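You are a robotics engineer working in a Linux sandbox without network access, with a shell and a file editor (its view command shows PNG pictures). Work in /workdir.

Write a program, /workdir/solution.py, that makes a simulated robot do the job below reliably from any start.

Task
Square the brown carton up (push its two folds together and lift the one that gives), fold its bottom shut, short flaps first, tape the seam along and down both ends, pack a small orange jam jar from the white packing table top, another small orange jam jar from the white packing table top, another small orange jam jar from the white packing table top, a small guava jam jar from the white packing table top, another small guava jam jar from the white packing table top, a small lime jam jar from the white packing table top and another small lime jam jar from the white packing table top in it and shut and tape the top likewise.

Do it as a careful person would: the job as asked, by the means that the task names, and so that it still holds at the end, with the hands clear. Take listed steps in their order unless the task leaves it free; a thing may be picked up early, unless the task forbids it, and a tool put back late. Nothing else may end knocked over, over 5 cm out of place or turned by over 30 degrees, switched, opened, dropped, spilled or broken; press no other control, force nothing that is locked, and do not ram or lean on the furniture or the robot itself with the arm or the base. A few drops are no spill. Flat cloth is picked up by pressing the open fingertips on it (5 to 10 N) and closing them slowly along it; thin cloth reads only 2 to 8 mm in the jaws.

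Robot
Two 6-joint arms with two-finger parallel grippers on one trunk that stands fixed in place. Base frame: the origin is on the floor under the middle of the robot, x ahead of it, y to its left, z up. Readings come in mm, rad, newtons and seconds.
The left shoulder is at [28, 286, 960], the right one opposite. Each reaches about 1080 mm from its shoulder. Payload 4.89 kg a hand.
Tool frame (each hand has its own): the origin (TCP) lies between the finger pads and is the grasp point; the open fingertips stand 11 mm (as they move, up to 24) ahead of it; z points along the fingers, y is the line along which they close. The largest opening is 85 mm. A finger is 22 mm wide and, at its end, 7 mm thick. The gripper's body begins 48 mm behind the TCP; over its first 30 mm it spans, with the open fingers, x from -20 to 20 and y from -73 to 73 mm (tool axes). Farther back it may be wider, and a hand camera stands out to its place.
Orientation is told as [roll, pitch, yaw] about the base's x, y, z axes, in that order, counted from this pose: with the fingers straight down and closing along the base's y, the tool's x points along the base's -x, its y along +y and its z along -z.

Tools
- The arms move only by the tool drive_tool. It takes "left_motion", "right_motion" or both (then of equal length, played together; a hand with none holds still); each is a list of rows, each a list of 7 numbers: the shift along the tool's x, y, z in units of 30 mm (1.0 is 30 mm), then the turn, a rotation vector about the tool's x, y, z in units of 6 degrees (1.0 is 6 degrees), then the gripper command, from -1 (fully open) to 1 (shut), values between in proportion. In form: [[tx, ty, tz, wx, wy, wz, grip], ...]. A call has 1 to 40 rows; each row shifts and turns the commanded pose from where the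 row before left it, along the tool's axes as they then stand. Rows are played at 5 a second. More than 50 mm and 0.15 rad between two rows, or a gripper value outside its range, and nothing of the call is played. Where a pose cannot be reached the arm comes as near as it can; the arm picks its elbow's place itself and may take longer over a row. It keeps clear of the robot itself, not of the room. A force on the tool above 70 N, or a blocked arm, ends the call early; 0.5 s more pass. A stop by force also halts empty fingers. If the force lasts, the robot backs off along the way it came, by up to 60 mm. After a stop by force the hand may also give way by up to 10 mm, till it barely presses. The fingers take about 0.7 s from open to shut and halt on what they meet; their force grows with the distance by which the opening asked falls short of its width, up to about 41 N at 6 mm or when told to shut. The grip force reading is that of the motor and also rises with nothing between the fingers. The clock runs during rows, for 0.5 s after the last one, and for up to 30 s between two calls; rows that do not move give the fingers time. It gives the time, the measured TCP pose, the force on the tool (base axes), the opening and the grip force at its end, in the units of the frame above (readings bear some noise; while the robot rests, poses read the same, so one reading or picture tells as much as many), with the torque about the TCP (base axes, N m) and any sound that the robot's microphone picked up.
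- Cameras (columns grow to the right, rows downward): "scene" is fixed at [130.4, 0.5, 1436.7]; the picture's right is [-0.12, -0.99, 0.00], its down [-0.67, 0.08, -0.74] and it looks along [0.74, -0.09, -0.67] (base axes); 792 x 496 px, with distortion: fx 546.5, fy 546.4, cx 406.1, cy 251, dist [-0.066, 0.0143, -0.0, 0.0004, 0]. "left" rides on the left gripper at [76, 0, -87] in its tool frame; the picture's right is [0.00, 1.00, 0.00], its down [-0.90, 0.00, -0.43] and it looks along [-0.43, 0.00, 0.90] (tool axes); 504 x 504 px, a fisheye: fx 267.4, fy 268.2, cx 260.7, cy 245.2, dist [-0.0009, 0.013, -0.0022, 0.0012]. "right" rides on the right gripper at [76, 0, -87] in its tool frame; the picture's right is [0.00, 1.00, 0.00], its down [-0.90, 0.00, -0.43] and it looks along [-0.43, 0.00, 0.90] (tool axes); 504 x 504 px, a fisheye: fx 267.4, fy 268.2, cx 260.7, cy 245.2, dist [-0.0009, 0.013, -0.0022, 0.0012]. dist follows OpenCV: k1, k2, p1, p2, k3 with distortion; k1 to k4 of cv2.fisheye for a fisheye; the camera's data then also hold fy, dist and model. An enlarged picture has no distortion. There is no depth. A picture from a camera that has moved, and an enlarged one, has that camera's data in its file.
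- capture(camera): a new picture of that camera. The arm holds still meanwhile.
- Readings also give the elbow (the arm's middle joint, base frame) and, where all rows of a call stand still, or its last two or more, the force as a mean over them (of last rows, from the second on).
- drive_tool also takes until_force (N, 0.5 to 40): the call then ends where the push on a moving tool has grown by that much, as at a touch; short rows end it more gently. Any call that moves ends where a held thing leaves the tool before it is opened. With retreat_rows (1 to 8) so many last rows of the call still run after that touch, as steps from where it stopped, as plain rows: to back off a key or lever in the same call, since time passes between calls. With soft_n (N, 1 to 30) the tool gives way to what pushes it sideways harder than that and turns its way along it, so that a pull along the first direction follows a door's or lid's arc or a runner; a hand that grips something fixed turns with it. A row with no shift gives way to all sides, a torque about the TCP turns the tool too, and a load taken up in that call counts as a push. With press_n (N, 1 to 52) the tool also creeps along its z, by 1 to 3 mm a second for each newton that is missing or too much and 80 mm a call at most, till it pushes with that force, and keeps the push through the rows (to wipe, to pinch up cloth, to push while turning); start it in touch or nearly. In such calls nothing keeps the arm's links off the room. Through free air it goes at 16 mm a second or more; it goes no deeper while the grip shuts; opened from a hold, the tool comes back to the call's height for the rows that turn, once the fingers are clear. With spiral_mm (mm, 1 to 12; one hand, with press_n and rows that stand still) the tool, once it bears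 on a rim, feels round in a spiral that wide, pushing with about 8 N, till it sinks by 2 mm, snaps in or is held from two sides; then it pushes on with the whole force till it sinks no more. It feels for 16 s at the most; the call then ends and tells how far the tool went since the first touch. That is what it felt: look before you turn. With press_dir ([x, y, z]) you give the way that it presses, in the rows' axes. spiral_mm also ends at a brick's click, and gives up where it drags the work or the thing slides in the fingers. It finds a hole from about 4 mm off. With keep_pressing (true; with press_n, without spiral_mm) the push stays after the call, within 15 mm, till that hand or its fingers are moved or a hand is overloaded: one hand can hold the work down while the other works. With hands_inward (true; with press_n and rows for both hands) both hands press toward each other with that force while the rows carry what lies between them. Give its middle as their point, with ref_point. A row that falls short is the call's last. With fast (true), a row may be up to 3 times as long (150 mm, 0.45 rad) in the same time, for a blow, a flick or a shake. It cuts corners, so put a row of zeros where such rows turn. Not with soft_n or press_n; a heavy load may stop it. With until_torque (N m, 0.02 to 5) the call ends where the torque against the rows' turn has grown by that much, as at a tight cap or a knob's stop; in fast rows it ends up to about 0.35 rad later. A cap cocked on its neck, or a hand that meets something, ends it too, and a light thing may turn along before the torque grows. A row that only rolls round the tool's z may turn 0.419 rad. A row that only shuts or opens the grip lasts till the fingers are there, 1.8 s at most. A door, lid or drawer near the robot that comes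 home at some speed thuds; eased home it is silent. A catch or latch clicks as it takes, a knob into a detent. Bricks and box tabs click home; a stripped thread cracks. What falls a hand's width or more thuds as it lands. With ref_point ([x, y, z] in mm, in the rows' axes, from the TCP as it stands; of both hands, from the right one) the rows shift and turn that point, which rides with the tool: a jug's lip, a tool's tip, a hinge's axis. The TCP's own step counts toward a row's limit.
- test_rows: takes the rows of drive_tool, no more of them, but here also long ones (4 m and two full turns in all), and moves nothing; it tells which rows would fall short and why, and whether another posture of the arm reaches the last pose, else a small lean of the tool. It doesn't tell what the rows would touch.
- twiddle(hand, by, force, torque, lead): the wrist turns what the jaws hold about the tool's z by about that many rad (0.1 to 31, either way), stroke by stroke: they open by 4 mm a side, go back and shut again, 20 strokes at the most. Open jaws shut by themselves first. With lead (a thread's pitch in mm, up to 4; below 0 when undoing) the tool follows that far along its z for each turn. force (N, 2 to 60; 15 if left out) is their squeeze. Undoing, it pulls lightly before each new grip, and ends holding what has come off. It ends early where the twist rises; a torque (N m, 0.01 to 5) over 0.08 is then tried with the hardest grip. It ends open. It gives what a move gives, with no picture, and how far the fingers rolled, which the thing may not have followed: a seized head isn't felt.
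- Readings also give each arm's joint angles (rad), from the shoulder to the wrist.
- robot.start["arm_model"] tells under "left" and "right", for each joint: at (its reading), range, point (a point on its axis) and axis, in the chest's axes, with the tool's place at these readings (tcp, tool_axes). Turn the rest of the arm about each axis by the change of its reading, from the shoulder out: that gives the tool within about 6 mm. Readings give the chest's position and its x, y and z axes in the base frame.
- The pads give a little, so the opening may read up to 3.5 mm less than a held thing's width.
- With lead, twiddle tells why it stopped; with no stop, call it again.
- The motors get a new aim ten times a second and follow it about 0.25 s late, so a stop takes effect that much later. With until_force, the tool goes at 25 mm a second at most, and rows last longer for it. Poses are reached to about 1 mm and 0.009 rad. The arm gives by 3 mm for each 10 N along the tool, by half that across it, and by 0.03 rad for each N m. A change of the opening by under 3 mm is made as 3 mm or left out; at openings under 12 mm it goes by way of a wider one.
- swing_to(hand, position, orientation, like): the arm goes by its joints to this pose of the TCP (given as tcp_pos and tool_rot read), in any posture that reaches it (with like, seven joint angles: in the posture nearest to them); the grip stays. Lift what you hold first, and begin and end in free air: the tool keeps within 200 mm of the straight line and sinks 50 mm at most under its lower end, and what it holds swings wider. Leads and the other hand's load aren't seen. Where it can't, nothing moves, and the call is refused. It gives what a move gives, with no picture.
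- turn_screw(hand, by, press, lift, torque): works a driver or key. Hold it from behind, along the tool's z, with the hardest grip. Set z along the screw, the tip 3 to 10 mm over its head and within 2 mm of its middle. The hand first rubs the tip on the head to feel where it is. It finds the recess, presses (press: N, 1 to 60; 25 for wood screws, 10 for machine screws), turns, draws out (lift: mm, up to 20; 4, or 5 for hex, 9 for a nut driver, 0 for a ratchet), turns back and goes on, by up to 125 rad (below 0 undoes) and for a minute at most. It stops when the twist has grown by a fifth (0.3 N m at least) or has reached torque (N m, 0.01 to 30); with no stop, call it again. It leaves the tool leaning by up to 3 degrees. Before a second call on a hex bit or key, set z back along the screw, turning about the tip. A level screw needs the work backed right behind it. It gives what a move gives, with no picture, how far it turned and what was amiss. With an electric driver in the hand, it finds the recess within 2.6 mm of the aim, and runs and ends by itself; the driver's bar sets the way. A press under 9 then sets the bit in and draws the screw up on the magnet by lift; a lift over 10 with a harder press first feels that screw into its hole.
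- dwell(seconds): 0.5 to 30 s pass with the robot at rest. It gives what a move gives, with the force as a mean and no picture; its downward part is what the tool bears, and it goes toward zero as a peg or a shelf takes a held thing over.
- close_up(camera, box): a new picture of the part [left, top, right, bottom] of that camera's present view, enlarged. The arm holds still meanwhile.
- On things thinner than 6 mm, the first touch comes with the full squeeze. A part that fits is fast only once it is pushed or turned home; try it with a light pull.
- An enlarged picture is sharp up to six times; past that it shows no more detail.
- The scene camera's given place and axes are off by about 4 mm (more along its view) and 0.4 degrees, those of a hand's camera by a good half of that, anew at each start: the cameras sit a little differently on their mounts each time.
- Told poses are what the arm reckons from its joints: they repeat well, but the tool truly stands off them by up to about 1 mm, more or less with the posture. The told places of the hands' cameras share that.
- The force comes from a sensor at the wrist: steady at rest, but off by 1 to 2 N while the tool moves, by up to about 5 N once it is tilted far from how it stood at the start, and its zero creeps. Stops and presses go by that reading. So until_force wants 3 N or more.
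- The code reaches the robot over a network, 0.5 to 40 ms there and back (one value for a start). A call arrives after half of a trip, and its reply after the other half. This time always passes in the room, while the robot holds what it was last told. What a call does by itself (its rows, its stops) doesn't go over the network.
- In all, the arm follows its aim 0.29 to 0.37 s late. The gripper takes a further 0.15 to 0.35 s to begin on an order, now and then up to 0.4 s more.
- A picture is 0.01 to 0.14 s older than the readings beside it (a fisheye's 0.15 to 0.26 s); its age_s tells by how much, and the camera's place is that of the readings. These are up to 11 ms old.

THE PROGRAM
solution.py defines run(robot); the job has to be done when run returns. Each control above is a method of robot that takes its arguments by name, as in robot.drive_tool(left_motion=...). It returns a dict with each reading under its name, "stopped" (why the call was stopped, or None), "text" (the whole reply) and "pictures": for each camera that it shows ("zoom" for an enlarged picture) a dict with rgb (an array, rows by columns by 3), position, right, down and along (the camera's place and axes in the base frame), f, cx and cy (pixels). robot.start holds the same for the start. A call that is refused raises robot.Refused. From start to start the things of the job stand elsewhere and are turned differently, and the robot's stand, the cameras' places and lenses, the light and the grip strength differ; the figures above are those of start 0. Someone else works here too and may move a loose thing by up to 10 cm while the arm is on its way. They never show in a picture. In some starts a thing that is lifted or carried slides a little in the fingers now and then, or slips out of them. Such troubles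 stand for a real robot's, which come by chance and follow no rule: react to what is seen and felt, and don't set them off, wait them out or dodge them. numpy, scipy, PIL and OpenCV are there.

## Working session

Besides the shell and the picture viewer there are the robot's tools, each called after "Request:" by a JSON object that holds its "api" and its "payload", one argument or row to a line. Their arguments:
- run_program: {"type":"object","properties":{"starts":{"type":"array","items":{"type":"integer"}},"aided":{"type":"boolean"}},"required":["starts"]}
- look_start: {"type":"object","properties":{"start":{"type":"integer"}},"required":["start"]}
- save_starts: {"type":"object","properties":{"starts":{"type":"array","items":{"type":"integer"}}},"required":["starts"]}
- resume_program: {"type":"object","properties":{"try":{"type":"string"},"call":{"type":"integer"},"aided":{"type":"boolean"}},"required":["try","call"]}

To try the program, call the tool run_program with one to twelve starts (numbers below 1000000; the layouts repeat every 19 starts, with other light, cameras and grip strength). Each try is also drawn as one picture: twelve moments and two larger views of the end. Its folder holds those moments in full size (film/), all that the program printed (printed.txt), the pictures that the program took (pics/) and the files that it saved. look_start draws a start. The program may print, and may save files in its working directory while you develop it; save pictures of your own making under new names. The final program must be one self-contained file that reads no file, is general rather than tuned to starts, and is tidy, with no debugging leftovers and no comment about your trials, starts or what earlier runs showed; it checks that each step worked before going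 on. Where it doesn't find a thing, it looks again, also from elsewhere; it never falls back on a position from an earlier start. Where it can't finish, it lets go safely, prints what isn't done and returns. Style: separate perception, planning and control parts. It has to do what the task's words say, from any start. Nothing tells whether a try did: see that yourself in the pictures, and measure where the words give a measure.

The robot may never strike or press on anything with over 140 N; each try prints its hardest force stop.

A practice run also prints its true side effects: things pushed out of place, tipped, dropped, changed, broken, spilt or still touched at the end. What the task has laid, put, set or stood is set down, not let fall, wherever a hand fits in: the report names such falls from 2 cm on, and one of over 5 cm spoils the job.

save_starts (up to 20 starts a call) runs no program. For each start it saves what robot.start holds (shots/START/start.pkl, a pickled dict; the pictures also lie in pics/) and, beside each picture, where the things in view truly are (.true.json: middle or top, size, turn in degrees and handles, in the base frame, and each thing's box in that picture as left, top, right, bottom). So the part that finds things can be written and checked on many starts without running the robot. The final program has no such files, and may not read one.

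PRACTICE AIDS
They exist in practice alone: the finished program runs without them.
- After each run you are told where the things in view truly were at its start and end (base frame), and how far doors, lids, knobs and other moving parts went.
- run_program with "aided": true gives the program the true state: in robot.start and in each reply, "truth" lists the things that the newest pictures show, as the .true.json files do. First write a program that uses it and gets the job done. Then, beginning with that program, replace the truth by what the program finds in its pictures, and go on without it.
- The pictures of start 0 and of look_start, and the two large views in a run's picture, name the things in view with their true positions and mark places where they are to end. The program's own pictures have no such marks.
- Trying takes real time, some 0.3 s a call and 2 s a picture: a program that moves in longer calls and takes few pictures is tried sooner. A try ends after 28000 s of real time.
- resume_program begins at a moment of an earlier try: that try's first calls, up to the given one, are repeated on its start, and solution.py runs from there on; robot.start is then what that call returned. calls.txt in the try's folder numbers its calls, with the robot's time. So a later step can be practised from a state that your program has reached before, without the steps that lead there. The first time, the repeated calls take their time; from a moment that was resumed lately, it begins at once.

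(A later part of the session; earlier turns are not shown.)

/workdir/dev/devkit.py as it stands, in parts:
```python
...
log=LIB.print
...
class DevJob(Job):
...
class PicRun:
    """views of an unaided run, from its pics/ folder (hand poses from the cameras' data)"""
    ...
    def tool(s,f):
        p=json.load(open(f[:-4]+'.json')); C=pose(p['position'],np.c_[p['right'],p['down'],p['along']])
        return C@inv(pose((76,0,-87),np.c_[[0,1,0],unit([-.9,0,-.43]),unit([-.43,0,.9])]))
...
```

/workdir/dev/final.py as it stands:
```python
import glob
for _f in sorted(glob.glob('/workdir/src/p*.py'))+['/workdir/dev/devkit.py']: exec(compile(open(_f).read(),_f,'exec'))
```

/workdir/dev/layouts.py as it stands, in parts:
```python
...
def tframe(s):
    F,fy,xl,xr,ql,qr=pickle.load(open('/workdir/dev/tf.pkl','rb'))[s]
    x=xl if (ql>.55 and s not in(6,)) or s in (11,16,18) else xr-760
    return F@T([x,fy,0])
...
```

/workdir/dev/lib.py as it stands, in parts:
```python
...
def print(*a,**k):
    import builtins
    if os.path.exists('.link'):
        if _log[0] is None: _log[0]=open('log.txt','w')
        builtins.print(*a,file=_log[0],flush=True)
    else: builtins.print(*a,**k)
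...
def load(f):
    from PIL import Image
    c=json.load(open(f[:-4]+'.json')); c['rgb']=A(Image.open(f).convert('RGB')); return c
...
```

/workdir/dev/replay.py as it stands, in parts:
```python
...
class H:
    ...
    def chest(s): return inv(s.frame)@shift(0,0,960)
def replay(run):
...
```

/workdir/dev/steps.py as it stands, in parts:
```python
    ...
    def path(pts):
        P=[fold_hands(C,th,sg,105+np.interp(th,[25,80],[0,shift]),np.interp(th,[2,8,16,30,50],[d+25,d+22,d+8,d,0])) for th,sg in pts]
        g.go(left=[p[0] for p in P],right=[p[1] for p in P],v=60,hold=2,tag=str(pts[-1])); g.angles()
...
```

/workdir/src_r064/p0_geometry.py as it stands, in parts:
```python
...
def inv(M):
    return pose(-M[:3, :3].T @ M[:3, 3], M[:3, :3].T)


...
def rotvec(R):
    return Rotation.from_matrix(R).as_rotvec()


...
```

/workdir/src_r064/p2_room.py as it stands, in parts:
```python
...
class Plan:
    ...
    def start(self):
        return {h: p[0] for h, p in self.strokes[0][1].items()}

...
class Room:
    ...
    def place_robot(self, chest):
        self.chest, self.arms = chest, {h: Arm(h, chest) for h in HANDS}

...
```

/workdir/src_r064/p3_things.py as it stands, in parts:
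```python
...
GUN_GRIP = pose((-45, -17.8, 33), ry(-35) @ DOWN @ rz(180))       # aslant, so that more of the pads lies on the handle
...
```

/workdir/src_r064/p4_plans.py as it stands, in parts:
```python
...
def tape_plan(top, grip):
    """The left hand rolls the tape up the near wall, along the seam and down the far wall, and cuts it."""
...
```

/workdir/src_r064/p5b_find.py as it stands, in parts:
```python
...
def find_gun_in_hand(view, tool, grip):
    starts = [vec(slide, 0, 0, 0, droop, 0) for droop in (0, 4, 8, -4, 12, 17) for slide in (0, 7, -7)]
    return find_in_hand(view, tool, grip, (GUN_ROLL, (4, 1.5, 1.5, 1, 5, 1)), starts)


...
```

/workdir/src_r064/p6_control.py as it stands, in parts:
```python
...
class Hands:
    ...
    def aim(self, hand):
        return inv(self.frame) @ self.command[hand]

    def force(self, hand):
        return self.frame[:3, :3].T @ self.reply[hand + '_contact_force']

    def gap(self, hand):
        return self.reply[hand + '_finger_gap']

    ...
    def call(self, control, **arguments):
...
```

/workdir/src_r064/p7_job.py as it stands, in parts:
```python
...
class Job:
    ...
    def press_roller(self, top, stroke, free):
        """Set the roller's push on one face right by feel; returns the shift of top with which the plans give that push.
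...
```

View /workdir/runs/064_start88/film.png

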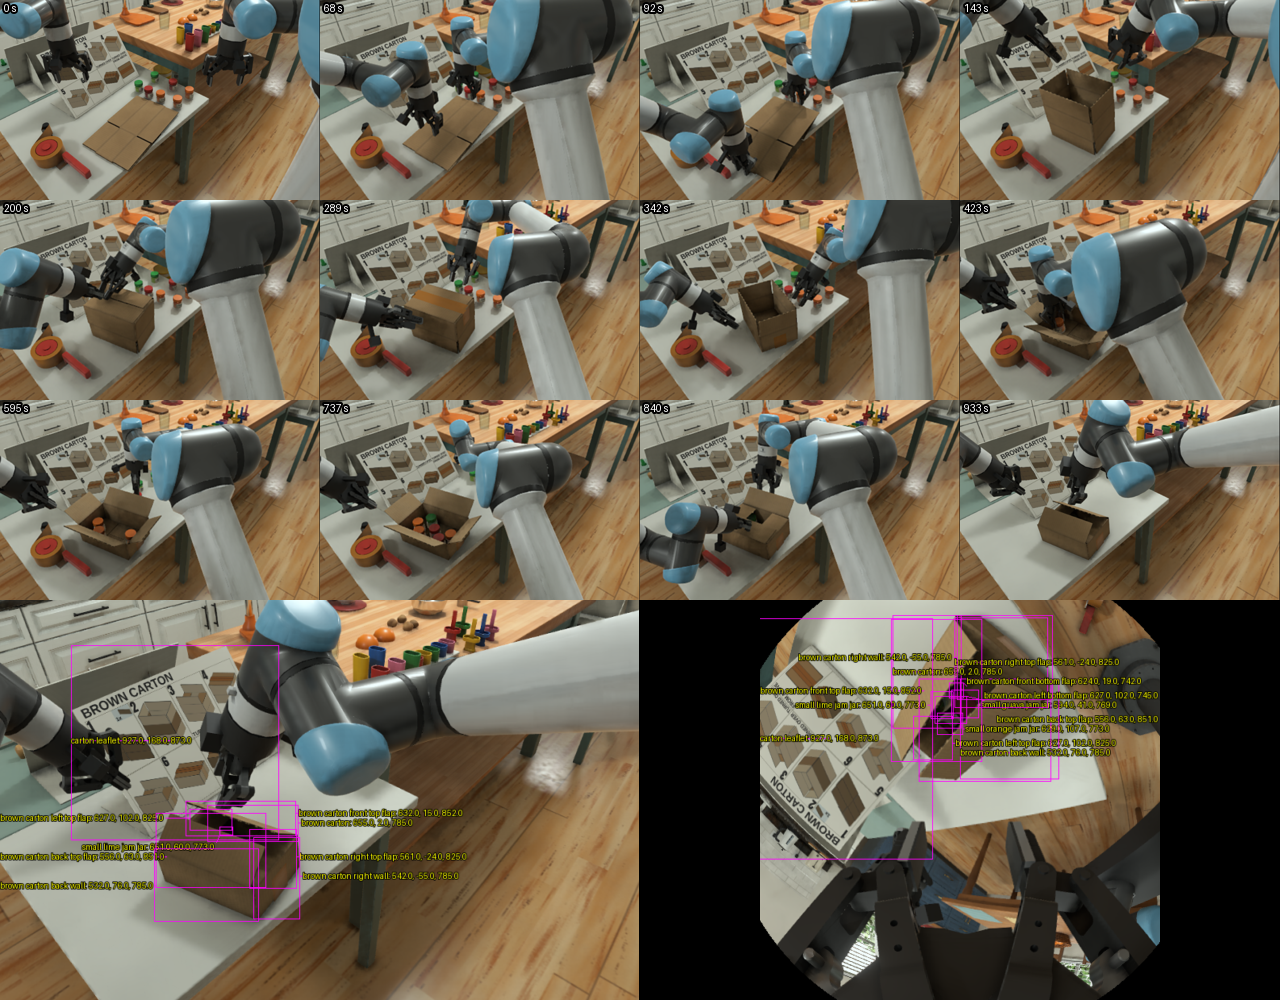

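```bash
cd /workdir && cat src/p6_control.py src/p6b_mover.py
```

```text
# ----------------------------------------------------------------------------
# Control: rows for the two arms
# ----------------------------------------------------------------------------

class Stopped(Trouble):
    """A motion ended before its last row."""


class Dropped(Trouble):
    """A held thing has left the hand."""


class Hands:
    """Drives both arms; poses are given in the work frame."""

    RATE, LONGEST, WIDEST, MOST_ROWS = 5.0, 48.0, 0.145, 40

    def __init__(self, robot):
        self.robot, self.reply, self.frame = robot, robot.start, np.eye(4)
        self.command = {h: self.measured(h) for h in HANDS}
        self.opening = dict.fromkeys(HANDS, 85.0)
        self.held, self.lost, self.heard = {}, {}, ''          # the shape of what a hand holds; where it lost a thing

    def measured(self, hand):
        turned = Rotation.from_euler('xyz', self.reply[hand + '_tool_rot']).as_matrix()
        return pose(self.reply[hand + '_tcp_pos'], turned @ DOWN)

    def pose(self, hand):
        return inv(self.frame) @ self.measured(hand)

    def aim(self, hand):
        return inv(self.frame) @ self.command[hand]

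    def force(self, hand):
        return self.frame[:3, :3].T @ self.reply[hand + '_contact_force']

    def gap(self, hand):
        return self.reply[hand + '_finger_gap']

    def chest(self):
        return inv(self.frame) @ pose(self.reply['chest position'], np.transpose(self.reply['chest axes']))

    def call(self, control, **arguments):
        try:
            reply = getattr(self.robot, control)(**arguments)
        except self.robot.Refused as refusal:
            raise Stopped(f'a call was refused ({refusal})') from refusal
        if 'left_tcp_pos' in reply:
            self.reply = reply
        self.heard += ' '.join(line for line in reply['text'].splitlines() if line.startswith('heard'))
        return reply

    def settle(self, hands):
        """In free air a hand stands where it was sent; if not, the account of its aim is set right."""
        for h in hands:
            if np.linalg.norm((self.measured(h) - self.command[h]) * (100, 100, 100, 1)) > 2.5:
                self.command[h] = self.measured(h)

    def grip(self, gaps, rows=1):
        self.opening.update(gaps)
        self.call('drive_tool', **{h + '_motion': [self.row(h, np.eye(4))] * rows for h in gaps})

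    def take(self, hand, widths, parts=()):
        """Shut the fingers; tells whether they hold something between these widths."""
        self.grip({hand: 0}, 2)
        if widths[0] < self.gap(hand) < widths[1]:
            self.held[hand] = parts
        return hand in self.held

    def release(self, hand, gap):
        self.held.pop(hand, None)
        self.grip({hand: gap}, 2)

    def drop(self, hand):
        del self.held[hand]
        self.lost[hand] = self.pose(hand)[:3, 3]
        raise Dropped(f'the {hand} hand has lost what it held')

    def row(self, hand, step):
        grip = float(np.clip(1 - 2 * self.opening[hand] / 85, -1, 1))
        return [*map(float, step[:3, 3] / 30), *map(float, np.degrees(rotvec(step[:3, :3])) / 6), grip]

    def length(self, a, b, speed, spin):
        """How many rows the step from pose a to pose b takes."""
        return max(np.linalg.norm(a[:3, 3] - b[:3, 3]) / min(speed / self.RATE, self.LONGEST),
                   np.linalg.norm(rotvec(a[:3, :3].T @ b[:3, :3])) / min(np.radians(spin) / self.RATE, self.WIDEST))

    def move(self, paths, speed=150.0, spin=40.0, rest=0, guard=None, **options):
        """Go through the waypoints, all hands in step; tells whether a touch that was asked for ended it.

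        With guard, nothing is to be touched: a push of so many newtons stops the hands."""
        if guard and self.move(paths, speed, spin, rest, until_force=guard):
            raise Stopped('a hand has met something')
        if guard:
            return False
        paths = {h: np.reshape(p, (-1, 4, 4)) for h, p in paths.items()}
        rows = {h: [self.aim(h)] for h in paths}
        for i in range(max(map(len, paths.values()))):
            steps = {h: (rows[h][-1], p[min(i, len(p) - 1)]) for h, p in paths.items()}
            count = max(1, int(np.ceil(max(self.length(a, b, speed, spin) for a, b in steps.values()) - 1e-6)))
            for h, (a, b) in steps.items():
                rows[h] += [blend(a, b, (j + 1) / count) for j in range(count)]
        return self.drive({h: r + [r[-1]] * rest for h, r in rows.items()}, **options)

    def follow(self, paths, speed=240.0, spin=42.0):
        """Run along finely sampled paths in as few rows as the pace allows."""
        count = len(next(iter(paths.values())))
        at = np.cumsum([0] + [1e-6 + max(self.length(p[i], p[i + 1], speed, spin) for p in paths.values())
                              for i in range(count - 1)])
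        marks = np.interp(np.linspace(0, at[-1], int(at[-1] / 0.97) + 2)[1:], at, np.arange(count))
        index = np.minimum(marks.astype(int), count - 2)
        self.move({h: [blend(p[i], p[i + 1], m - i) for i, m in zip(index, marks)] for h, p in paths.items()}, speed, spin, 2)

    def drive(self, poses, **options):
        count = len(next(iter(poses.values()))) - 1
        for first in range(0, count, self.MOST_ROWS):
            last = min(first + self.MOST_ROWS, count)
            rows = {h + '_motion': [self.row(h, inv(p[i]) @ p[i + 1]) for i in range(first, last)] for h, p in poses.items()}
            reply = self.call('drive_tool', **rows, **options)
            stopped = reply['stopped'] or 'a pose was out of reach' * ('out of reach' in reply['text'])
            touched = 'until_force' in options and 'as was asked' in stopped
            if stopped:
                self.command = {h: self.measured(h) for h in HANDS}
            for h, p in poses.items():
                if touched or not stopped:
                    self.command[h] = self.frame @ (self.nearest(p[first:last + 1], self.pose(h)) if touched else p[last])
            for h in self.held:
                if self.gap(h) < 1 or f'({h} hand): the held thing left' in stopped:
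                    self.drop(h)
            if touched:
                return True
            if 'the held thing left' in stopped:
                done = first + int(re.search(r'row (\d+)', stopped)[1])
                return self.move({h: p[done:] for h, p in poses.items()}, 240, 42, **options)
            if stopped:
                raise Stopped(stopped)
        return False

    @staticmethod
    def nearest(poses, reached):
        """The pose on a path that lies nearest to the one reached."""
        line = [blend(a, b, s) for a, b in zip(poses, poses[1:]) for s in np.linspace(0, 1, 11)]
        return min(line, key=lambda M: np.linalg.norm((M - reached) * (60, 60, 60, 1)))

    def reaches(self, plan):
        """Whether the robot itself finds the plan's poses in reach from here."""
        count = len(next(iter(plan.frames.values())))
        index = np.unique(np.linspace(0, count - 1, self.MOST_ROWS).round().astype(int))
        rows = {h + '_motion': [self.row(h, inv(a) @ b) for a, b in zip([self.aim(h), *p[index]], p[index])]
                for h, p in plan.frames.items()}
        return 'fall short' not in self.call('test_rows', **rows)['text']

    def play(self, plan, *names):
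        """Play a plan's strokes of these names, or all after its start."""
        touched = False
        for name, paths, pace in plan.strokes[1:]:
            if name in names or not names:
                touched = self.move(paths, **pace)
        return touched


# ----------------------------------------------------------------------------
# Control: moving through free air
# ----------------------------------------------------------------------------

class Mover:
    """Chooses among a step's variants and brings the hands to their start."""

    LEAST = -6.0

    def __init__(self, hands, room):
        self.hands, self.room = hands, room

    def joints(self, hand, at=None):
        return self.room.arms[hand].joints([self.hands.aim(hand) if at is None else at])[0][0]

    def others(self):
        return {h: (self.joints(h), self.hands.gap(h)) for h in HANDS}

    def choose(self, plans, what, busy=False):
        """The best variant; a hand that has no part in it makes way, unless it is busy."""
        plan, margin = self.room.best(plans, others=self.others())
        if margin < self.room.AMPLE and not busy and len(plan.gaps) == 1:
            alone, free = self.room.best(plans)
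            if free > margin + 1:
                self.make_way(alone)
                plan, margin = self.room.best(plans, others=self.others())
        if margin < self.LEAST:
            raise Trouble(f'there is no room to {what}')
        return plan

    def park(self, hand, joints):
        joints = np.r_[joints[:5], self.joints(hand)[5] / 2][None]
        if self.room.margins({hand: joints}, {hand: 85}, self.hands.held, (), self.others())[0] < 0:
            raise Stopped('there is no room to park a hand')
        self.travel({hand: self.room.arms[hand].chain(joints)[0][0]})

    def make_way(self, plan):
        """Park the hand that has no part in this plan clear of it; if the other one bars its way, that goes first."""
        idle = OTHER[next(iter(plan.gaps))]
        parked = self.room.parking(plan)[0] if len(plan.gaps) == 1 else Arm.PARKINGS[1]
        try:
            self.park(idle, parked)
        except Stopped:
            self.park(OTHER[idle], Arm.PARKINGS[2])
            self.park(idle, parked)

    def travel(self, poses, gaps=None):
        """Go to these poses through free air, and set the openings on the way; if stopped, go by another way."""
        gaps = gaps or {}
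        widest = {h: max(self.hands.gap(h), gaps.get(h, 0)) for h in HANDS}
        for attempt in range(3):
            start, goal = {h: self.joints(h) for h in poses}, {h: self.joints(h, M) for h, M in poses.items()}
            way = Route(self.room, start, goal, widest, self.hands.held, self.others()).find(attempt)
            if way is None:
                break
            self.hands.opening.update(gaps)
            with contextlib.suppress(Stopped):
                self.hands.follow({h: [*self.room.arms[h].chain(way[:-1, i])[0], poses[h]] for i, h in enumerate(poses)})
                return self.hands.settle(poses)
        raise Stopped('there is no free way for the arms')

    def withdraw(self, level):
        """After a mishap: draw both hands back from whatever they were at; above this level they go straight up."""
        for h in HANDS:
            if self.room.margins({h: self.joints(h)[None]}, {h: self.hands.gap(h)}, self.hands.held)[0] < 20:
                back = self.hands.pose(h) @ shift(z=-30 * (self.hands.pose(h)[2, 3] < level))
                with contextlib.suppress(Stopped):
                    self.hands.move({h: [shift(z=8) @ back, shift(z=85) @ back]}, guard=12)

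    def begin(self, plans, what, busy=False):
        """Bring the hands to the start of the best variant that is in reach, and return it."""
        plans, cleared = list(plans), busy
        for _ in range(min(len(plans), 4)):
            plan = self.choose(plans, what, busy)
            gaps = {h: gap for h, gap in plan.gaps.items() if h not in self.hands.held}
            with contextlib.suppress(Stopped):
                try:
                    self.travel(plan.start, gaps)
                except Stopped:
                    if cleared:
                        raise
                    cleared = True
                    self.make_way(plan)
                    self.travel(plan.start, gaps)
                if self.hands.reaches(plan):
                    return plan
            plans.remove(plan)
        raise Trouble(f'the arms do not reach to {what}')

    def look(self, targets, roll=0, distance=340.0, sources=None):
        """Bring these hands to where their cameras see these points, rolled by about that much from now.

        Each looks from the side of its own shoulder, or of its point in sources."""
        sources = sources or {h: arm.place for h, arm in self.room.arms.items()}
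        poses, others = {}, {h: state for h, state in self.others().items() if h not in targets}
        for h, target in targets.items():
            plans = look_plans(h, target, sources[h], self.hands.aim(h) @ turn(rz(roll)), distance)
            for plan in plans:
                plan.held = self.hands.held
            plan, margin = self.room.best(plans, others=others)
            if margin > 0:
                poses[h] = plan.start[h]
                others = {**others, h: (self.joints(h, poses[h]), 85)}
        if poses:
            with contextlib.suppress(Stopped):
                self.travel(poses)
```

```bash
cd /workdir && sed -n '455,476p' runs/064_start88/calls.txt | tr '\n' ';'; export OMP_NUM_THREADS=1 OPENBLAS_NUM_THREADS=1; python - <<'E'
import sys; sys.path.insert(0,'dev')
from final import *
R=PicRun('064_start88'); F=LY.tframe(88%19)
for f in R.files[-24:-17]:
    if 'scene' not in f: print(f[-16:], (inv(F)@R.tool(f))[:3,3])
E
rm -f view/m.png; python dev/t_m.py 4 370 runs/064_start88/pics/{499_left,508_left,519_left,520_right}.png; grep -n "class Route" -A75 src/p2_room.py
```

```text
455 858.6 s drive_tool;456 858.6 s test_rows;457 858.7 s capture;458 859.7 s drive_tool;459 860.8 s drive_tool;460 863.5 s drive_tool;461 865.3 s drive_tool;462 867.2 s drive_tool;463 872.0 s drive_tool;464 872.0 s test_rows;465 873.7 s drive_tool;466 873.8 s capture;467 875.5 s drive_tool;468 877.8 s drive_tool;469 879.1 s drive_tool;470 880.5 s drive_tool;471 881.8 s drive_tool;472 883.1 s drive_tool;473 885.8 s drive_tool;474 890.0 s drive_tool;475 896.3 s drive_tool;476 896.3 s capture;ics/496_left.png [244.8 135.3 301.2]
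ics/499_left.png [124.8 111.1 105.8]
ics/508_left.png [348.6 -35.8 287.7]
ics/519_left.png [230.4 192.4 290.2]
cs/520_right.png [266.8  41.8 287.7]
ics/522_left.png [229.8 128.9 218.4]
ics/524_left.png [-37.6 264.3 218.1]
150:class Route:
151-    """A way through free air, found by growing a tree of joint angles from each of its ends."""
152-
153-    WEIGHTS = vec(30, 30, 20, 12, 10, 4)          # a unit of length moves a hand by about 25 mm at most
154-    AMPLE, TRIALS = 10.0, 600
155-
156-    def __init__(self, room, start, goal, gaps, held, others):
157-        self.arms, self.ends = [room.arms[h] for h in goal], np.array([[q[h] for h in goal] for q in (start, goal)])
158-        self.margins = lambda states: room.margins(dict(zip(goal, states.transpose(1, 0, 2))), gaps, held, (), others)
159-        self.at_ends = self.margins(self.ends)
160-
161-    def length(self, a, b):
162-        return (np.abs(a - b) @ self.WEIGHTS).max(-1)
163-
164-    def line(self, a, b):
165-        return np.linspace(a, b, int(self.length(a, b)) + 2)
166-
167-    def advance(self, a, b):
168-        """The farthest state on the line from a to b that is freely reached; near the ends, less margin will do."""
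169-        line = self.line(a, b)
170-        wanted = np.min([least - 3 + 3 * self.length(line, end) for least, end in zip(self.at_ends, self.ends)], 0)
171-        blocked = np.flatnonzero(self.margins(line) < np.minimum(wanted, self.AMPLE))
172-        return line[max(blocked[0] - 2, 0)] if len(blocked) else b
173-
174-    def sample(self, spread, chance):
175-        """A state that lies off the straight way by about spread, mostly higher."""
176-        shares = np.clip(chance.uniform(-0.4, 1.4) + chance.normal(size=(len(self.arms), 1)) * spread / 600, 0, 1)
177-        state = self.ends[0] + shares * (self.ends[1] - self.ends[0])
178-        for q, arm in zip(state, self.arms):
179-            moved = pose(spread * (chance.normal(size=3) * (0.5, 0.5, 0.4) + (0, 0, 0.6))) @ arm.chain(q[None])[0]
180-            q[:5] = arm.joints(moved)[0][0, :5] + chance.normal(size=5) * (0, 0, 0, 1, 1) * spread / 900
181-        return state
182-
183-    def find(self, seed=0):
184-        """The states along the way, or None; with a seed, it is not the straight way."""
185-        chance, trees = np.random.default_rng(seed), [[[end]] for end in self.ends]
186-        for trial in range(20 * seed, self.TRIALS):
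187-            target = self.sample(chance.uniform(30, min(60 + 6 * trial, 320)), chance) if trial else self.ends[1]
188-            for tree in trees[::-1] if trial % 2 else trees:
189-                near = min(tree, key=lambda branch: self.length(branch[-1], target))
190-                tree.append(near + [self.advance(near[-1], target)])
191-                met, target = tree[-1][-1] is target, tree[-1][-1]
192-            if met:
193-                knots = trees[0][-1] + trees[1][-1][-2::-1]
194-                knots = knots if seed else self.shortened(knots)
195-                return np.vstack([self.line(a, b)[:-1] for a, b in zip(knots, knots[1:])] + [self.ends[1:]])
196-        return None
197-
198-    def shortened(self, knots):
199-        if len(knots) < 3:
200-            return knots
201-        last = next((i for i in range(len(knots) - 1, 1, -1) if self.advance(knots[0], knots[i]) is knots[i]), 1)
202-        return knots[:1] + self.shortened(knots[last:])
```

View /workdir/view/m.png

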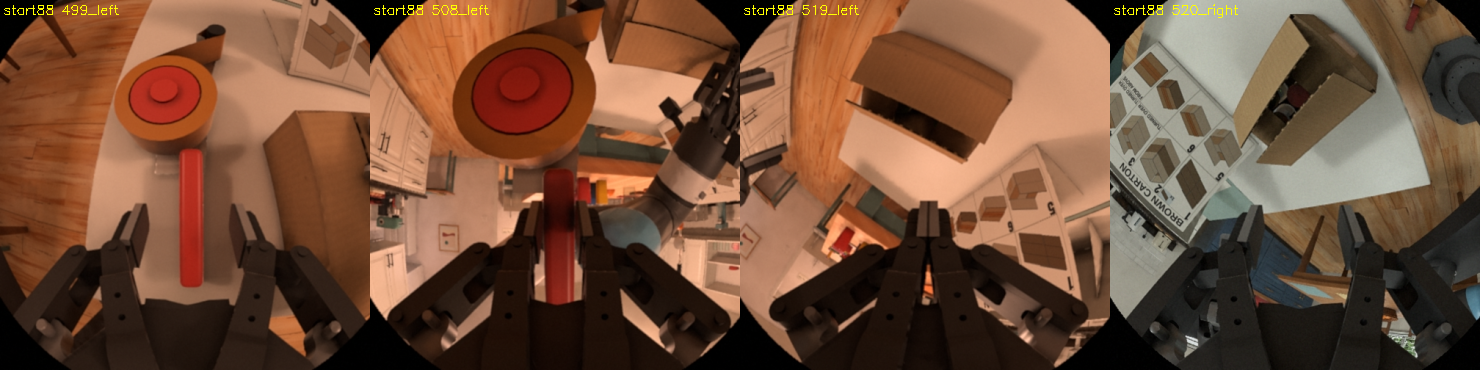

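```bash
cd /workdir && export OMP_NUM_THREADS=1 OPENBLAS_NUM_THREADS=1; python - <<'E'
import sys; sys.path.insert(0,'dev')
from replay import *
R=replay('064_start88')
f=[f for f in R.files if '/508_' in f][0]
tool=inv(R.frame)@R.tool(f)
g,q=find_gun_in_hand(R.v(508),tool,GUN_GRIP); d=inv(GUN_GRIP)@g
print(q,d[:3,3],np.degrees(rotvec(d[:3,:3])))
pickle.dump((R.frame,R.mounts,g,R.whites),open('/tmp/s88.pkl','wb'))
E
cat > solution.py <<'E'
import sys; sys.path.insert(0,'/workdir/dev')
from final import *
def run(robot):
    frame,mounts,grip,whites=pickle.load(open('/tmp/s88.pkl','rb'))
    job=DevJob(robot); g=job.hands; g.frame=frame; job.scene.mounts=mounts; job.scene.whites=whites; job.room.place_robot(g.chest())
    g.opening={'left':0,'right':50}; g.held={'left':()}; job.grip=grip
    log(robot.start['text'])
    near=[p['left'] for n,p,_ in tape_plan(np.eye(4),grip).strokes if n=='near'][0]
    top=g.aim('left')@inv(np.reshape(near,(4,4))); log(top)
    say=g.say
    def more():
        say(); log('   ',g.force('left'),g.reply['left_ft_torque'],g.gap('left'),g.reply['left_finger_force'],g.reply['stopped'])
        p=g.call('capture',camera='left'); 
    g.say=more
    try: job.press_roller(top,'on',g.force('left'))
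    except Exception as e: log('EXC',e)
    g.call('capture',camera='scene')
E
```

```text
0.5892857142857143 [-6.8 -0.6 -5.5] [ 0.7  2.6 -0. ]
```

Request:
{"api": "resume_program", "payload": {
  "try": "064_start88",
  "call": 467
}}

```text
start 88: the program ran to its end; ended at 883 s after 11 calls; force stops 0; side effects: parcel back top is still touched; parcel front top is still touched; parcel gun is still touched; picture: runs/065_start88/film.png
truly, at the start (base frame, mm): brown carton middle [582.0, 14.0, 742.0], turned -35.0 degrees; small orange jam jar middle [832.0, -280.0, 766.0], turned -36.0 degrees; brown carton inside top [560.0, -16.0, 813.0], turned -35.0 degrees; small orange jam jar middle [811.0, -145.0, 766.0], turned -53.0 degrees; small orange jam jar middle [767.0, -218.0, 766.0], turned -56.0 degrees; small guava jam jar middle [903.0, -209.0, 766.0], turned -46.0 degrees; small guava jam jar middle [848.0, -90.0, 766.0], turned -47.0 degrees; small lime jam jar middle [899.0, -42.0, 766.0], turned -34.0 degrees; small lime jam jar middle [975.0, -122.0, 766.0], turned -31.0 degrees; brown carton left top flap middle [596.0, 96.0, 748.0], turned to 0.0 degrees (shut 90.0, open 0.0); brown carton front top flap middle [627.0, 78.0, 742.0], turned to 0.0 degrees (shut 90.0, open 0.0); red tape gun middle [492.0, 234.0, 769.0], turned 50.0 degrees; brown carton left wall middle [553.0, 34.0, 748.0], turned to 2.0 degrees (shut 90.0, open 0.0); brown carton back top flap middle [741.0, -2.0, 751.0], turned to 0.0 degrees (shut 90.0, open 0.0); brown carton left bottom flap middle [510.0, -27.0, 748.0], turned to 0.0 degrees (shut 90.0, open 0.0); carton leaflet middle [927.0, 168.0, 873.0], turned -39.0 degrees
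truly, at the end (base frame, mm): brown carton middle [655.0, 1.0, 785.0], turned -119.0 degrees; small lime jam jar middle [650.0, 59.0, 773.0], turned 40.0 degrees; brown carton left top flap middle [626.0, 102.0, 824.0], turned to 90.0 degrees (shut 90.0, open 0.0); brown carton front top flap middle [623.0, 18.0, 829.0], turned to 88.2 degrees (shut 90.0, open 0.0); brown carton back top flap middle [563.0, 59.0, 828.0], turned to 90.3 degrees (shut 90.0, open 0.0); red tape gun middle [528.0, -118.0, 918.0], turned 157.0 degrees; brown carton back wall middle [532.0, 76.0, 785.0], turned to 87.5 degrees (shut 90.0, open 0.0); brown carton right top flap middle [560.0, -25.0, 824.0], turned to 90.0 degrees (shut 90.0, open 0.0); brown carton right bottom flap middle [560.0, -25.0, 745.0], turned to 89.7 degrees (shut 90.0, open 0.0); brown carton right wall middle [542.0, -55.0, 785.0], turned to 92.5 degrees (shut 90.0, open 0.0); carton leaflet middle [927.0, 168.0, 873.0], turned -39.0 degrees
truly, parts that move: brown carton left top flap turns from 90 (shut) to 0 (open) degrees: 0 at the start, -99 to 103.9 on the way, 90 at the end; brown carton front top flap turns from 90 (shut) to 0 (open) degrees: 0 at the start, -96.1 to 88.4 on the way, 88.2 at the end; brown carton left wall turns from 90 (shut) to 0 (open) degrees: 2 at the start, 2 to 135 on the way, 92.5 at the end; brown carton back top flap turns from 90 (shut) to 0 (open) degrees: 0 at the start, -96.8 to 90.7 on the way, 90.3 at the end; brown carton left bottom flap turns from 90 (shut) to 0 (open) degrees: 0 at the start, -0.6 to 103.4 on the way, 89.7 at the end; brown carton back bottom flap turns from 90 (shut) to 0 (open) degrees: 0 at the start, -0.4 to 90.7 on the way, 90 at the end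; brown carton back wall turns from 90 (shut) to 0 (open) degrees: 178 at the start, 45 to 178 on the way, 87.5 at the end; brown carton front bottom flap turns from 90 (shut) to 0 (open) degrees: 0 at the start, -0.3 to 90 on the way, 90 at the end
```

```bash
cd /workdir; cat runs/065_start88/log.txt | cut -c1-220; ls runs/065_start88/pics | grep png | tail -9| tr '\n' ' '
```

```text
time: 875.5
left_tcp_pos: [508.7, -103.4, 982.1]
left_tool_rot: [-0.005, -0.916, -0.504]
left_contact_force: [0.8, -1.7, -1.6]
left_mean force: [1.08, -1.67, -1.73]
left_ft_torque: [0.48, 0.36, 0.14]
left_finger_gap: 22.0
left_finger_force: 25.4
left_joint angles: [0.726, 0.428, 0.0, 1.998, 3.332, 1.74, 0.136]
left_elbow: [187.0, 298.0, 1347.0]
right_tcp_pos: [629.0, 88.7, 851.1]
right_tool_rot: [0.004, -0.789, 2.122]
right_contact_force: [-0.4, -3.4, 12.0]
right_mean force: [-0.6, -3.26, 12.29]
right_ft_torque: [0.04, 0.36, 0.04]
right_finger_gap: 52.4
right_finger_force: 2.5
right_joint angles: [0.325, 0.819, 0.0, 1.307, 1.897, 0.808, -1.892]
right_elbow: [352.0, -315.0, 1250.0]
left joints allow a turn about the tool's z of: [3.142, -2.793]
chest position: [-0.1, -0.0, 959.9]
chest axes: [[1.0, 0.0, 0.0002], [0.0, 1.0, 0.0001], [-0.0002, -0.0001, 1.0]]
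[[ -0.3  -1.   -0.  306.1]
 [  1.   -0.3  -0.  138. ]
 [  0.   -0.    1.   84.1]
 [  0.    0.    0.    1. ]]
[1] on L 344,-7,245 f2,-14,-3 g22 R 297,199,111 f3,-3,12 g52 the right forearm leant on something, up to 10 N
    [  2.2 -13.8  -3. ] [0.38, 0.25, -0.4] 22.0 25.9 None
[3] on L 344,-7,245 f0,-4,-2 g22 R 297,199,111 f1,-3,12 g52 the right forearm leant on something, up to 9 N
    [ 0.1 -4.3 -2.3] [0.48, 0.32, 0.1] 22.0 25.8 None
[5] on L 344,-7,245 f1,-12,-3 g22 R 297,199,111 f2,-3,12 g52 the right forearm leant on something, up to 9 N
    [  1.1 -12.2  -2.7] [0.36, 0.33, -0.32] 22.0 25.0 None
[7] on L 344,-7,245 f-1,-4,-2 g22 R 297,199,111 f2,-2,12 g52 the right forearm leant on something, up to 9 N
    [-0.8 -3.8 -2.2] [0.43, 0.32, 0.02] 22.0 25.9 None
[9] on L 343,-7,245 f1,-12,-3 g22 R 297,199,111 f2,-3,12 g52 the right forearm leant on something, up to 9 N
    [  1.3 -11.7  -2.9] [0.29, 0.3, -0.39] 22.0 25.8 None
516_left.png 518_left.png 520_left.png 522_left.png 524_left.png 525_scene.png 
```

```bash
cd /workdir; cat src/p1_model.py; sed -n 1,148p src/p2_room.py; grep -n "GUN_PARTS\|GUN_GRIP" src/p3_things.py
```

```text
# ----------------------------------------------------------------------------
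# The robot's own shape and joints
# ----------------------------------------------------------------------------

FINGER = 11.0
CAMERA_AT = vec(76, 0, -87)
BEAM_AT, BEAM_HALF = shift(20, 0, -211), vec(140, 555, 49)        # the beam that bears the arms, from the chest


def tip_length(gap):
    """How far the fingertips stand ahead of the grasp point at this opening."""
    return float(np.interp(gap, [0, 30, 45, 60, 85], [24, 23.7, 22.3, 19, 11]))


class Solid:
    """A convex obstacle, bounded by planes."""

    def __init__(self, frame, low, high, cuts=()):
        planes = [(-np.eye(3)[i], -low[i]) for i in range(3)] + [(np.eye(3)[i], high[i]) for i in range(3)]
        planes += [(unit(n), unit(n) @ p) for n, p in cuts]
        self.normals = np.array([frame[:3, :3] @ n for n, _ in planes])
        self.offsets = np.array([d for _, d in planes]) + self.normals @ frame[:3, 3]

    def distance(self, points):
        d = points @ self.normals.T - self.offsets
        return np.maximum(d.max(-1), np.linalg.norm(np.maximum(d[..., :6], 0), axis=-1))


class Arm:
    """Joints and bounding capsules of one arm; poses are given in the work frame."""

    UPPER, FORE, SIDE, DROP, TOOL = 425.0, 392.0, 134.0, 100.0, 242.0
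    LIMITS = np.array([[-2.967, 2.967], [-1.658, 1.954], [0.035, 2.862], [-1.152, 4.764], [0.0, 2.967],
                       [-3.054, 3.054]])
    LINK_RADII = [62, 60, 52, 58, 42, 41, 41, 40]
    HAND = [((0, -48, -62), (0, 48, -62), 23), ((40, 0, -110), (83, 0, -96), 19), ((-38, 0, -88), (-38, 0, -105), 19)]
    PARKINGS = [vec(swing, back, bend, bend + back, 1.57, 0) for swing, back, bend in (
        (0.2, 0, 1.7), (-0.1, 0, 1.7), (-0.4, 0, 1.7), (-0.7, 0, 1.7), (0.4, -0.3, 1.1), (0.7, -0.3, 1.0), (1.0, -0.3, 0.9))]
    FIRST_MOVING = 4
    SELF_PAIRS = np.array([(a, b) for a in range(5, 13) for b in range(3)] + [(a, 4) for a in range(8, 13)] + [(4, 0)])

    def __init__(self, hand, chest):
        self.sign = 1.0 if hand == 'left' else -1.0
        self.chest = chest
        self.root = vec(60, 420 * self.sign, 0)
        self.beam = Solid(chest @ BEAM_AT, -BEAM_HALF, BEAM_HALF)
        self.mast = Solid(chest, (-120, -20, -162), (-80, 20, 560))

    @property
    def place(self):
        return apply(self.chest, self.root)

    def joints(self, poses):
        """Joint angles for tool poses, and by how many mm each pose lies out of reach."""
        M, s = inv(self.chest) @ np.asarray(poses), self.sign
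        t = M[:, :3, 2]
        W = M[:, :3, 3] - self.TOOL * t - self.root
        r = np.hypot(W[:, 0], W[:, 1])
        az = np.arctan2(W[:, 1], W[:, 0]) + s * np.arcsin(np.minimum(1, self.SIDE / r))
        d, a = np.c_[np.cos(az), np.sin(az), 0 * az], np.c_[-np.sin(az), np.cos(az), 0 * az]
        q5 = np.arccos(np.clip(-s * (t * a).sum(1), -1, 1))
        ps = np.arctan2((t * d).sum(1), t[:, 2]) - np.pi / 2
        e = np.sin(ps)[:, None] * d + np.cos(ps)[:, None] * UP
        P = W - self.DROP * e
        x, z = (P * d).sum(1), P[:, 2]
        q3 = np.arccos(np.clip((x * x + z * z - self.UPPER ** 2 - self.FORE ** 2) / (2 * self.UPPER * self.FORE), -1, 1))
        q2 = np.arctan2(x, z) - np.arctan2(self.FORE * np.sin(q3), self.UPPER + self.FORE * np.cos(q3))
        q4 = (q2 + q3 + np.pi / 2 - ps + 1.3) % (2 * np.pi) - 1.3
        q6 = np.arctan2(-s * (t * np.cross(-e, M[:, :3, 0])).sum(1), -(e * M[:, :3, 0]).sum(1))
        beyond = np.maximum(np.hypot(x, z) - self.UPPER - self.FORE, self.SIDE + 40 - r)
        return np.c_[-s * az, q2, q3, q4, q5, q6], beyond

    def chain(self, q):
        """Tool poses and the links' end points for rows of joint angles."""
        s, az = self.sign, -self.sign * q[:, 0]
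        d, inward = np.c_[np.cos(az), np.sin(az), 0 * az], -s * np.c_[-np.sin(az), np.cos(az), 0 * az]

        def ray(angle):
            return np.sin(angle)[:, None] * d + np.cos(angle)[:, None] * UP

        B = self.root + 0 * d
        E = B + self.UPPER * ray(q[:, 1])
        W1 = E + self.FORE * ray(q[:, 1] + q[:, 2])
        ps = q[:, 1] + q[:, 2] - q[:, 3] + np.pi / 2
        e = ray(ps)
        t = np.sin(q[:, 4:5]) * ray(ps + np.pi / 2) + np.cos(q[:, 4:5]) * inward
        W2 = W1 + self.SIDE * inward
        W = W2 + self.DROP * e
        x = -e * np.cos(q[:, 5:6]) + s * np.cross(t, e) * np.sin(q[:, 5:6])
        M = np.tile(np.eye(4), (len(q), 1, 1))
        M[:, :3] = np.stack([x, np.cross(t, x), t, W + self.TOOL * t], -1)
        links = np.array([(B - 130 * UP, B), (B, B + 150 * inward), (B + 138 * inward, E + 138 * inward),
                          (E + 150 * inward, E), (E + 7 * inward, W1 + 7 * inward), (W1 - 10 * inward, W2),
                          (W2 - 20 * e, W), (W - 20 * t, W + 122 * t)])
        return self.chest @ M, apply(self.chest, links.transpose(2, 0, 1, 3))

    def capsules(self, q, gap, held=()):
        """End points and radii: eight links, three parts of the hand, two fingers, then what is held."""
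        M, links = self.chain(q)
        fingers = [((0, k * (gap / 2 + 4), tip_length(gap) - 9), (0, k * (gap / 4 + 26), -40), 9) for k in (1, -1)]
        parts = self.HAND + fingers + list(held)
        ends = np.array([p[:2] for p in parts], float)
        hand = np.einsum('nij,ckj->ncki', M[:, :3, :3], ends) + M[:, None, None, :3, 3]
        return np.concatenate([links, hand], 1), np.array(self.LINK_RADII + [p[2] for p in parts], float)

    def own_margin(self, q, ends, radii):
        """Room in mm before the arm meets itself, its stand, a joint's end, its own axis or a stretched wrist."""
        a, b = self.SELF_PAIRS.T
        body = segment_gap(ends[:, a, 0], ends[:, a, 1], ends[:, b, 0], ends[:, b, 1]) - radii[a] - radii[b]
        beam = self.beam.distance(ends[:, 5:]).min(-1) - radii[5:]
        mast = self.mast.distance(ends[:, 2:]).min(-1) - radii[2:]
        limit = np.minimum(q - self.LIMITS[:, 0], self.LIMITS[:, 1] - q).min(1)
        ahead = self.UPPER * np.sin(q[:, 1]) + self.FORE * np.sin(q[:, 1] + q[:, 2]) + self.DROP * np.cos(q[:, 1] + q[:, 2] - q[:, 3])
        return np.min([body.min(1) - 33, beam.min(1) - 22, mast.min(1) - 35, ahead - 115,
                       250 * (limit - 0.04), 250 * (q[:, 4] - 0.25)], 0)


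# ----------------------------------------------------------------------------
# Planning: the room that a motion has, and routes through free air
# ----------------------------------------------------------------------------

class Plan:
    """Named strokes of one hand or both; its first stroke is a start in free air."""

    def __init__(self, gaps, touch=(), held=None, **notes):
        self.gaps, self.touch, self.held, self.notes, self.strokes = gaps, touch, held or {}, notes, []

    def add(self, name, paths, **pace):
        self.strokes.append((name, {h: np.reshape(p, (-1, 4, 4)) for h, p in paths.items()}, pace))
        return self

    @property
    def start(self):
        return {h: p[0] for h, p in self.strokes[0][1].items()}

    def beside(self, other):
        """This plan played together with a plan of the same strokes for the other hand."""
        plan = Plan({**self.gaps, **other.gaps}, self.touch, **self.notes)
        plan.strokes = [(name, {**a, **b}, pace) for (name, a, pace), (_, b, _) in zip(self.strokes, other.strokes)]
        return plan

    def until(self, name):
        """This plan without what comes after the strokes of that name."""
        plan = Plan(self.gaps, self.touch, self.held, **self.notes)
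        plan.strokes = self.strokes[:1 + max(i for i, stroke in enumerate(self.strokes) if stroke[0] == name)]
        return plan

    def frames(self):
        """The poses of the hands at every waypoint."""
        rows = {h: [p] for h, p in self.start.items()}
        for _, paths, _ in self.strokes[1:]:
            for i in range(max(map(len, paths.values()))):
                for h, row in rows.items():
                    row.append(paths[h][min(i, len(paths[h]) - 1)] if h in paths else row[-1])
        return {h: np.array(row) for h, row in rows.items()}


class Room:
    """What the arms have to keep clear of; margins are mm beyond the least clearance."""

    AMPLE = 15.0
    ALONG = np.linspace(0, 1, 7)[:, None]
    FIRST_HAND, FIRST_FINGER = 7, 11
    LINK_PAD, HAND_PAD = 12.0, 8.0

    def __init__(self, chest):
        self.solids = {}
        self.place_robot(chest)

    def place_robot(self, chest):
        self.chest, self.arms = chest, {h: Arm(h, chest) for h in HANDS}

    def margins(self, joints, gaps, held, touch=(), others=None):
        """Margin at every row of joint angles; hands and what they hold may meet the solids in touch.

        With 'hand' in touch, the hands may come close. others gives the joint angles and opening of a hand that stands still."""
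        found, shapes = [], []
        for h, q in joints.items():
            ends, radii = self.shape(h, q, gaps[h], held)
            found.append(self.arms[h].own_margin(q, ends, radii - self.padding(radii)))
            shapes.append((ends, radii))
            points = ends[:, :, :1] + self.ALONG * (ends[:, :, 1:] - ends[:, :, :1])
            for name, solids in self.solids.items():
                last = None if name not in touch else self.FIRST_FINGER if name == 'table' else self.FIRST_HAND
                parts = slice(Arm.FIRST_MOVING, last)
                found += [(solid.distance(points[:, parts]).min(-1) - radii[parts]).min(-1) for solid in solids]
        shapes += [self.shape(h, q[None], gap, held) for h, (q, gap) in (others or {}).items() if h not in joints]
        if len(shapes) == 2:
            found.append(self.spacing(*shapes, 'hand' in touch))
        return np.min(found, 0)

    def padding(self, radii):
        return np.where(np.arange(len(radii)) < self.FIRST_HAND, self.LINK_PAD, self.HAND_PAD)

    def shape(self, hand, q, gap, held):
        ends, radii = self.arms[hand].capsules(q, gap, held.get(hand, ()))
        return ends, radii + self.padding(radii)

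    def spacing(self, first, second, close=False):
        """The margin between the shapes of the two arms; with close, they may come nearer, the hands within a few mm."""
        (a, ra), (b, rb) = first, second
        gaps = segment_gap(a[:, :, None, 0], a[:, :, None, 1], b[:, None, :, 0], b[:, None, :, 1]) - ra[:, None] - rb
        if close:
            hands = 6 * (gaps[:, self.FIRST_HAND:, self.FIRST_HAND:] + 2 * self.HAND_PAD)
            gaps += self.LINK_PAD
            gaps[:, self.FIRST_HAND:, self.FIRST_HAND:] = hands
        return gaps.min((1, 2))

    def without(self, *names):
        room = copy.copy(self)
        room.solids = {name: solids for name, solids in self.solids.items() if name not in names}
        return room

    def including(self, **solids):
        room = copy.copy(self)
        room.solids = {**self.solids, **solids}
        return room

    def clearance(self, points, thing='carton'):
        """The margin of a set of points of a thing, or of each of several, from the other things on and round the table."""
        solids = itertools.chain(*self.without('table', thing).solids.values())
        return np.min([solid.distance(points).min(-1) for solid in solids], 0) - 5

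    def margin(self, plan, place=None, others=None):
        """The least margin of a plan, moved to place if that is given."""
        joints, least = {}, np.inf
        for h, poses in plan.frames.items():
            joints[h], beyond = self.arms[h].joints(poses if place is None else place @ poses)
            least = min(least, -beyond.max() - 5)
            if np.abs(np.diff(joints[h], axis=0)).max(initial=0) > 2.0:
                return -500.0
        return least if least < -20 else min(least, self.margins(joints, plan.gaps, plan.held, plan.touch, others).min())

    def best(self, plans, place=None, others=None):
        """The first plan with ample margin, else the one with the most; and that margin."""
        choice, most = None, -np.inf
        for plan in plans:
            margin = self.margin(plan, place, others)
            if margin > most:
                choice, most = plan, margin
            if most >= self.AMPLE:
                break
        return choice, min(most, self.AMPLE)

    def resting(self, plan, place=np.eye(4)):
        """The joint angles and openings with which a plan leaves its hands."""
        return {h: (self.arms[h].joints(place @ poses[-1:])[0][0], plan.gaps[h]) for h, poses in plan.frames.items()}

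    def parking(self, plan, place=np.eye(4)):
        """Joint angles at which the hand that has no part in this plan is well out of its way, and the margin between the arms."""
        ((working, poses),) = plan.frames.items()
        poses = place @ np.vstack([poses, [shift(z=120) @ poses[0]]])
        swept = self.shape(working, self.arms[working].joints(poses)[0], plan.gaps[working], plan.held)
        choice, most = None, -np.inf
        for q in Arm.PARKINGS:
            margin = self.spacing(swept, self.shape(OTHER[working], q[None], 85, {})).min()
            if margin > most + 1:
                choice, most = q, margin
            if most >= 40:
                break
        return choice, most

21:GUN_GRIP = pose((-45, -17.8, 33), ry(-35) @ DOWN @ rz(180))       # aslant, so that more of the pads lies on the handle
24:GUN_PARTS = [((-140, -18, 29), (-30, -18, 29), 18), ((36, 11, 29), (36, 11, 29), 55), ((90, -30, 29), (135, -45, 29), 26)]
```

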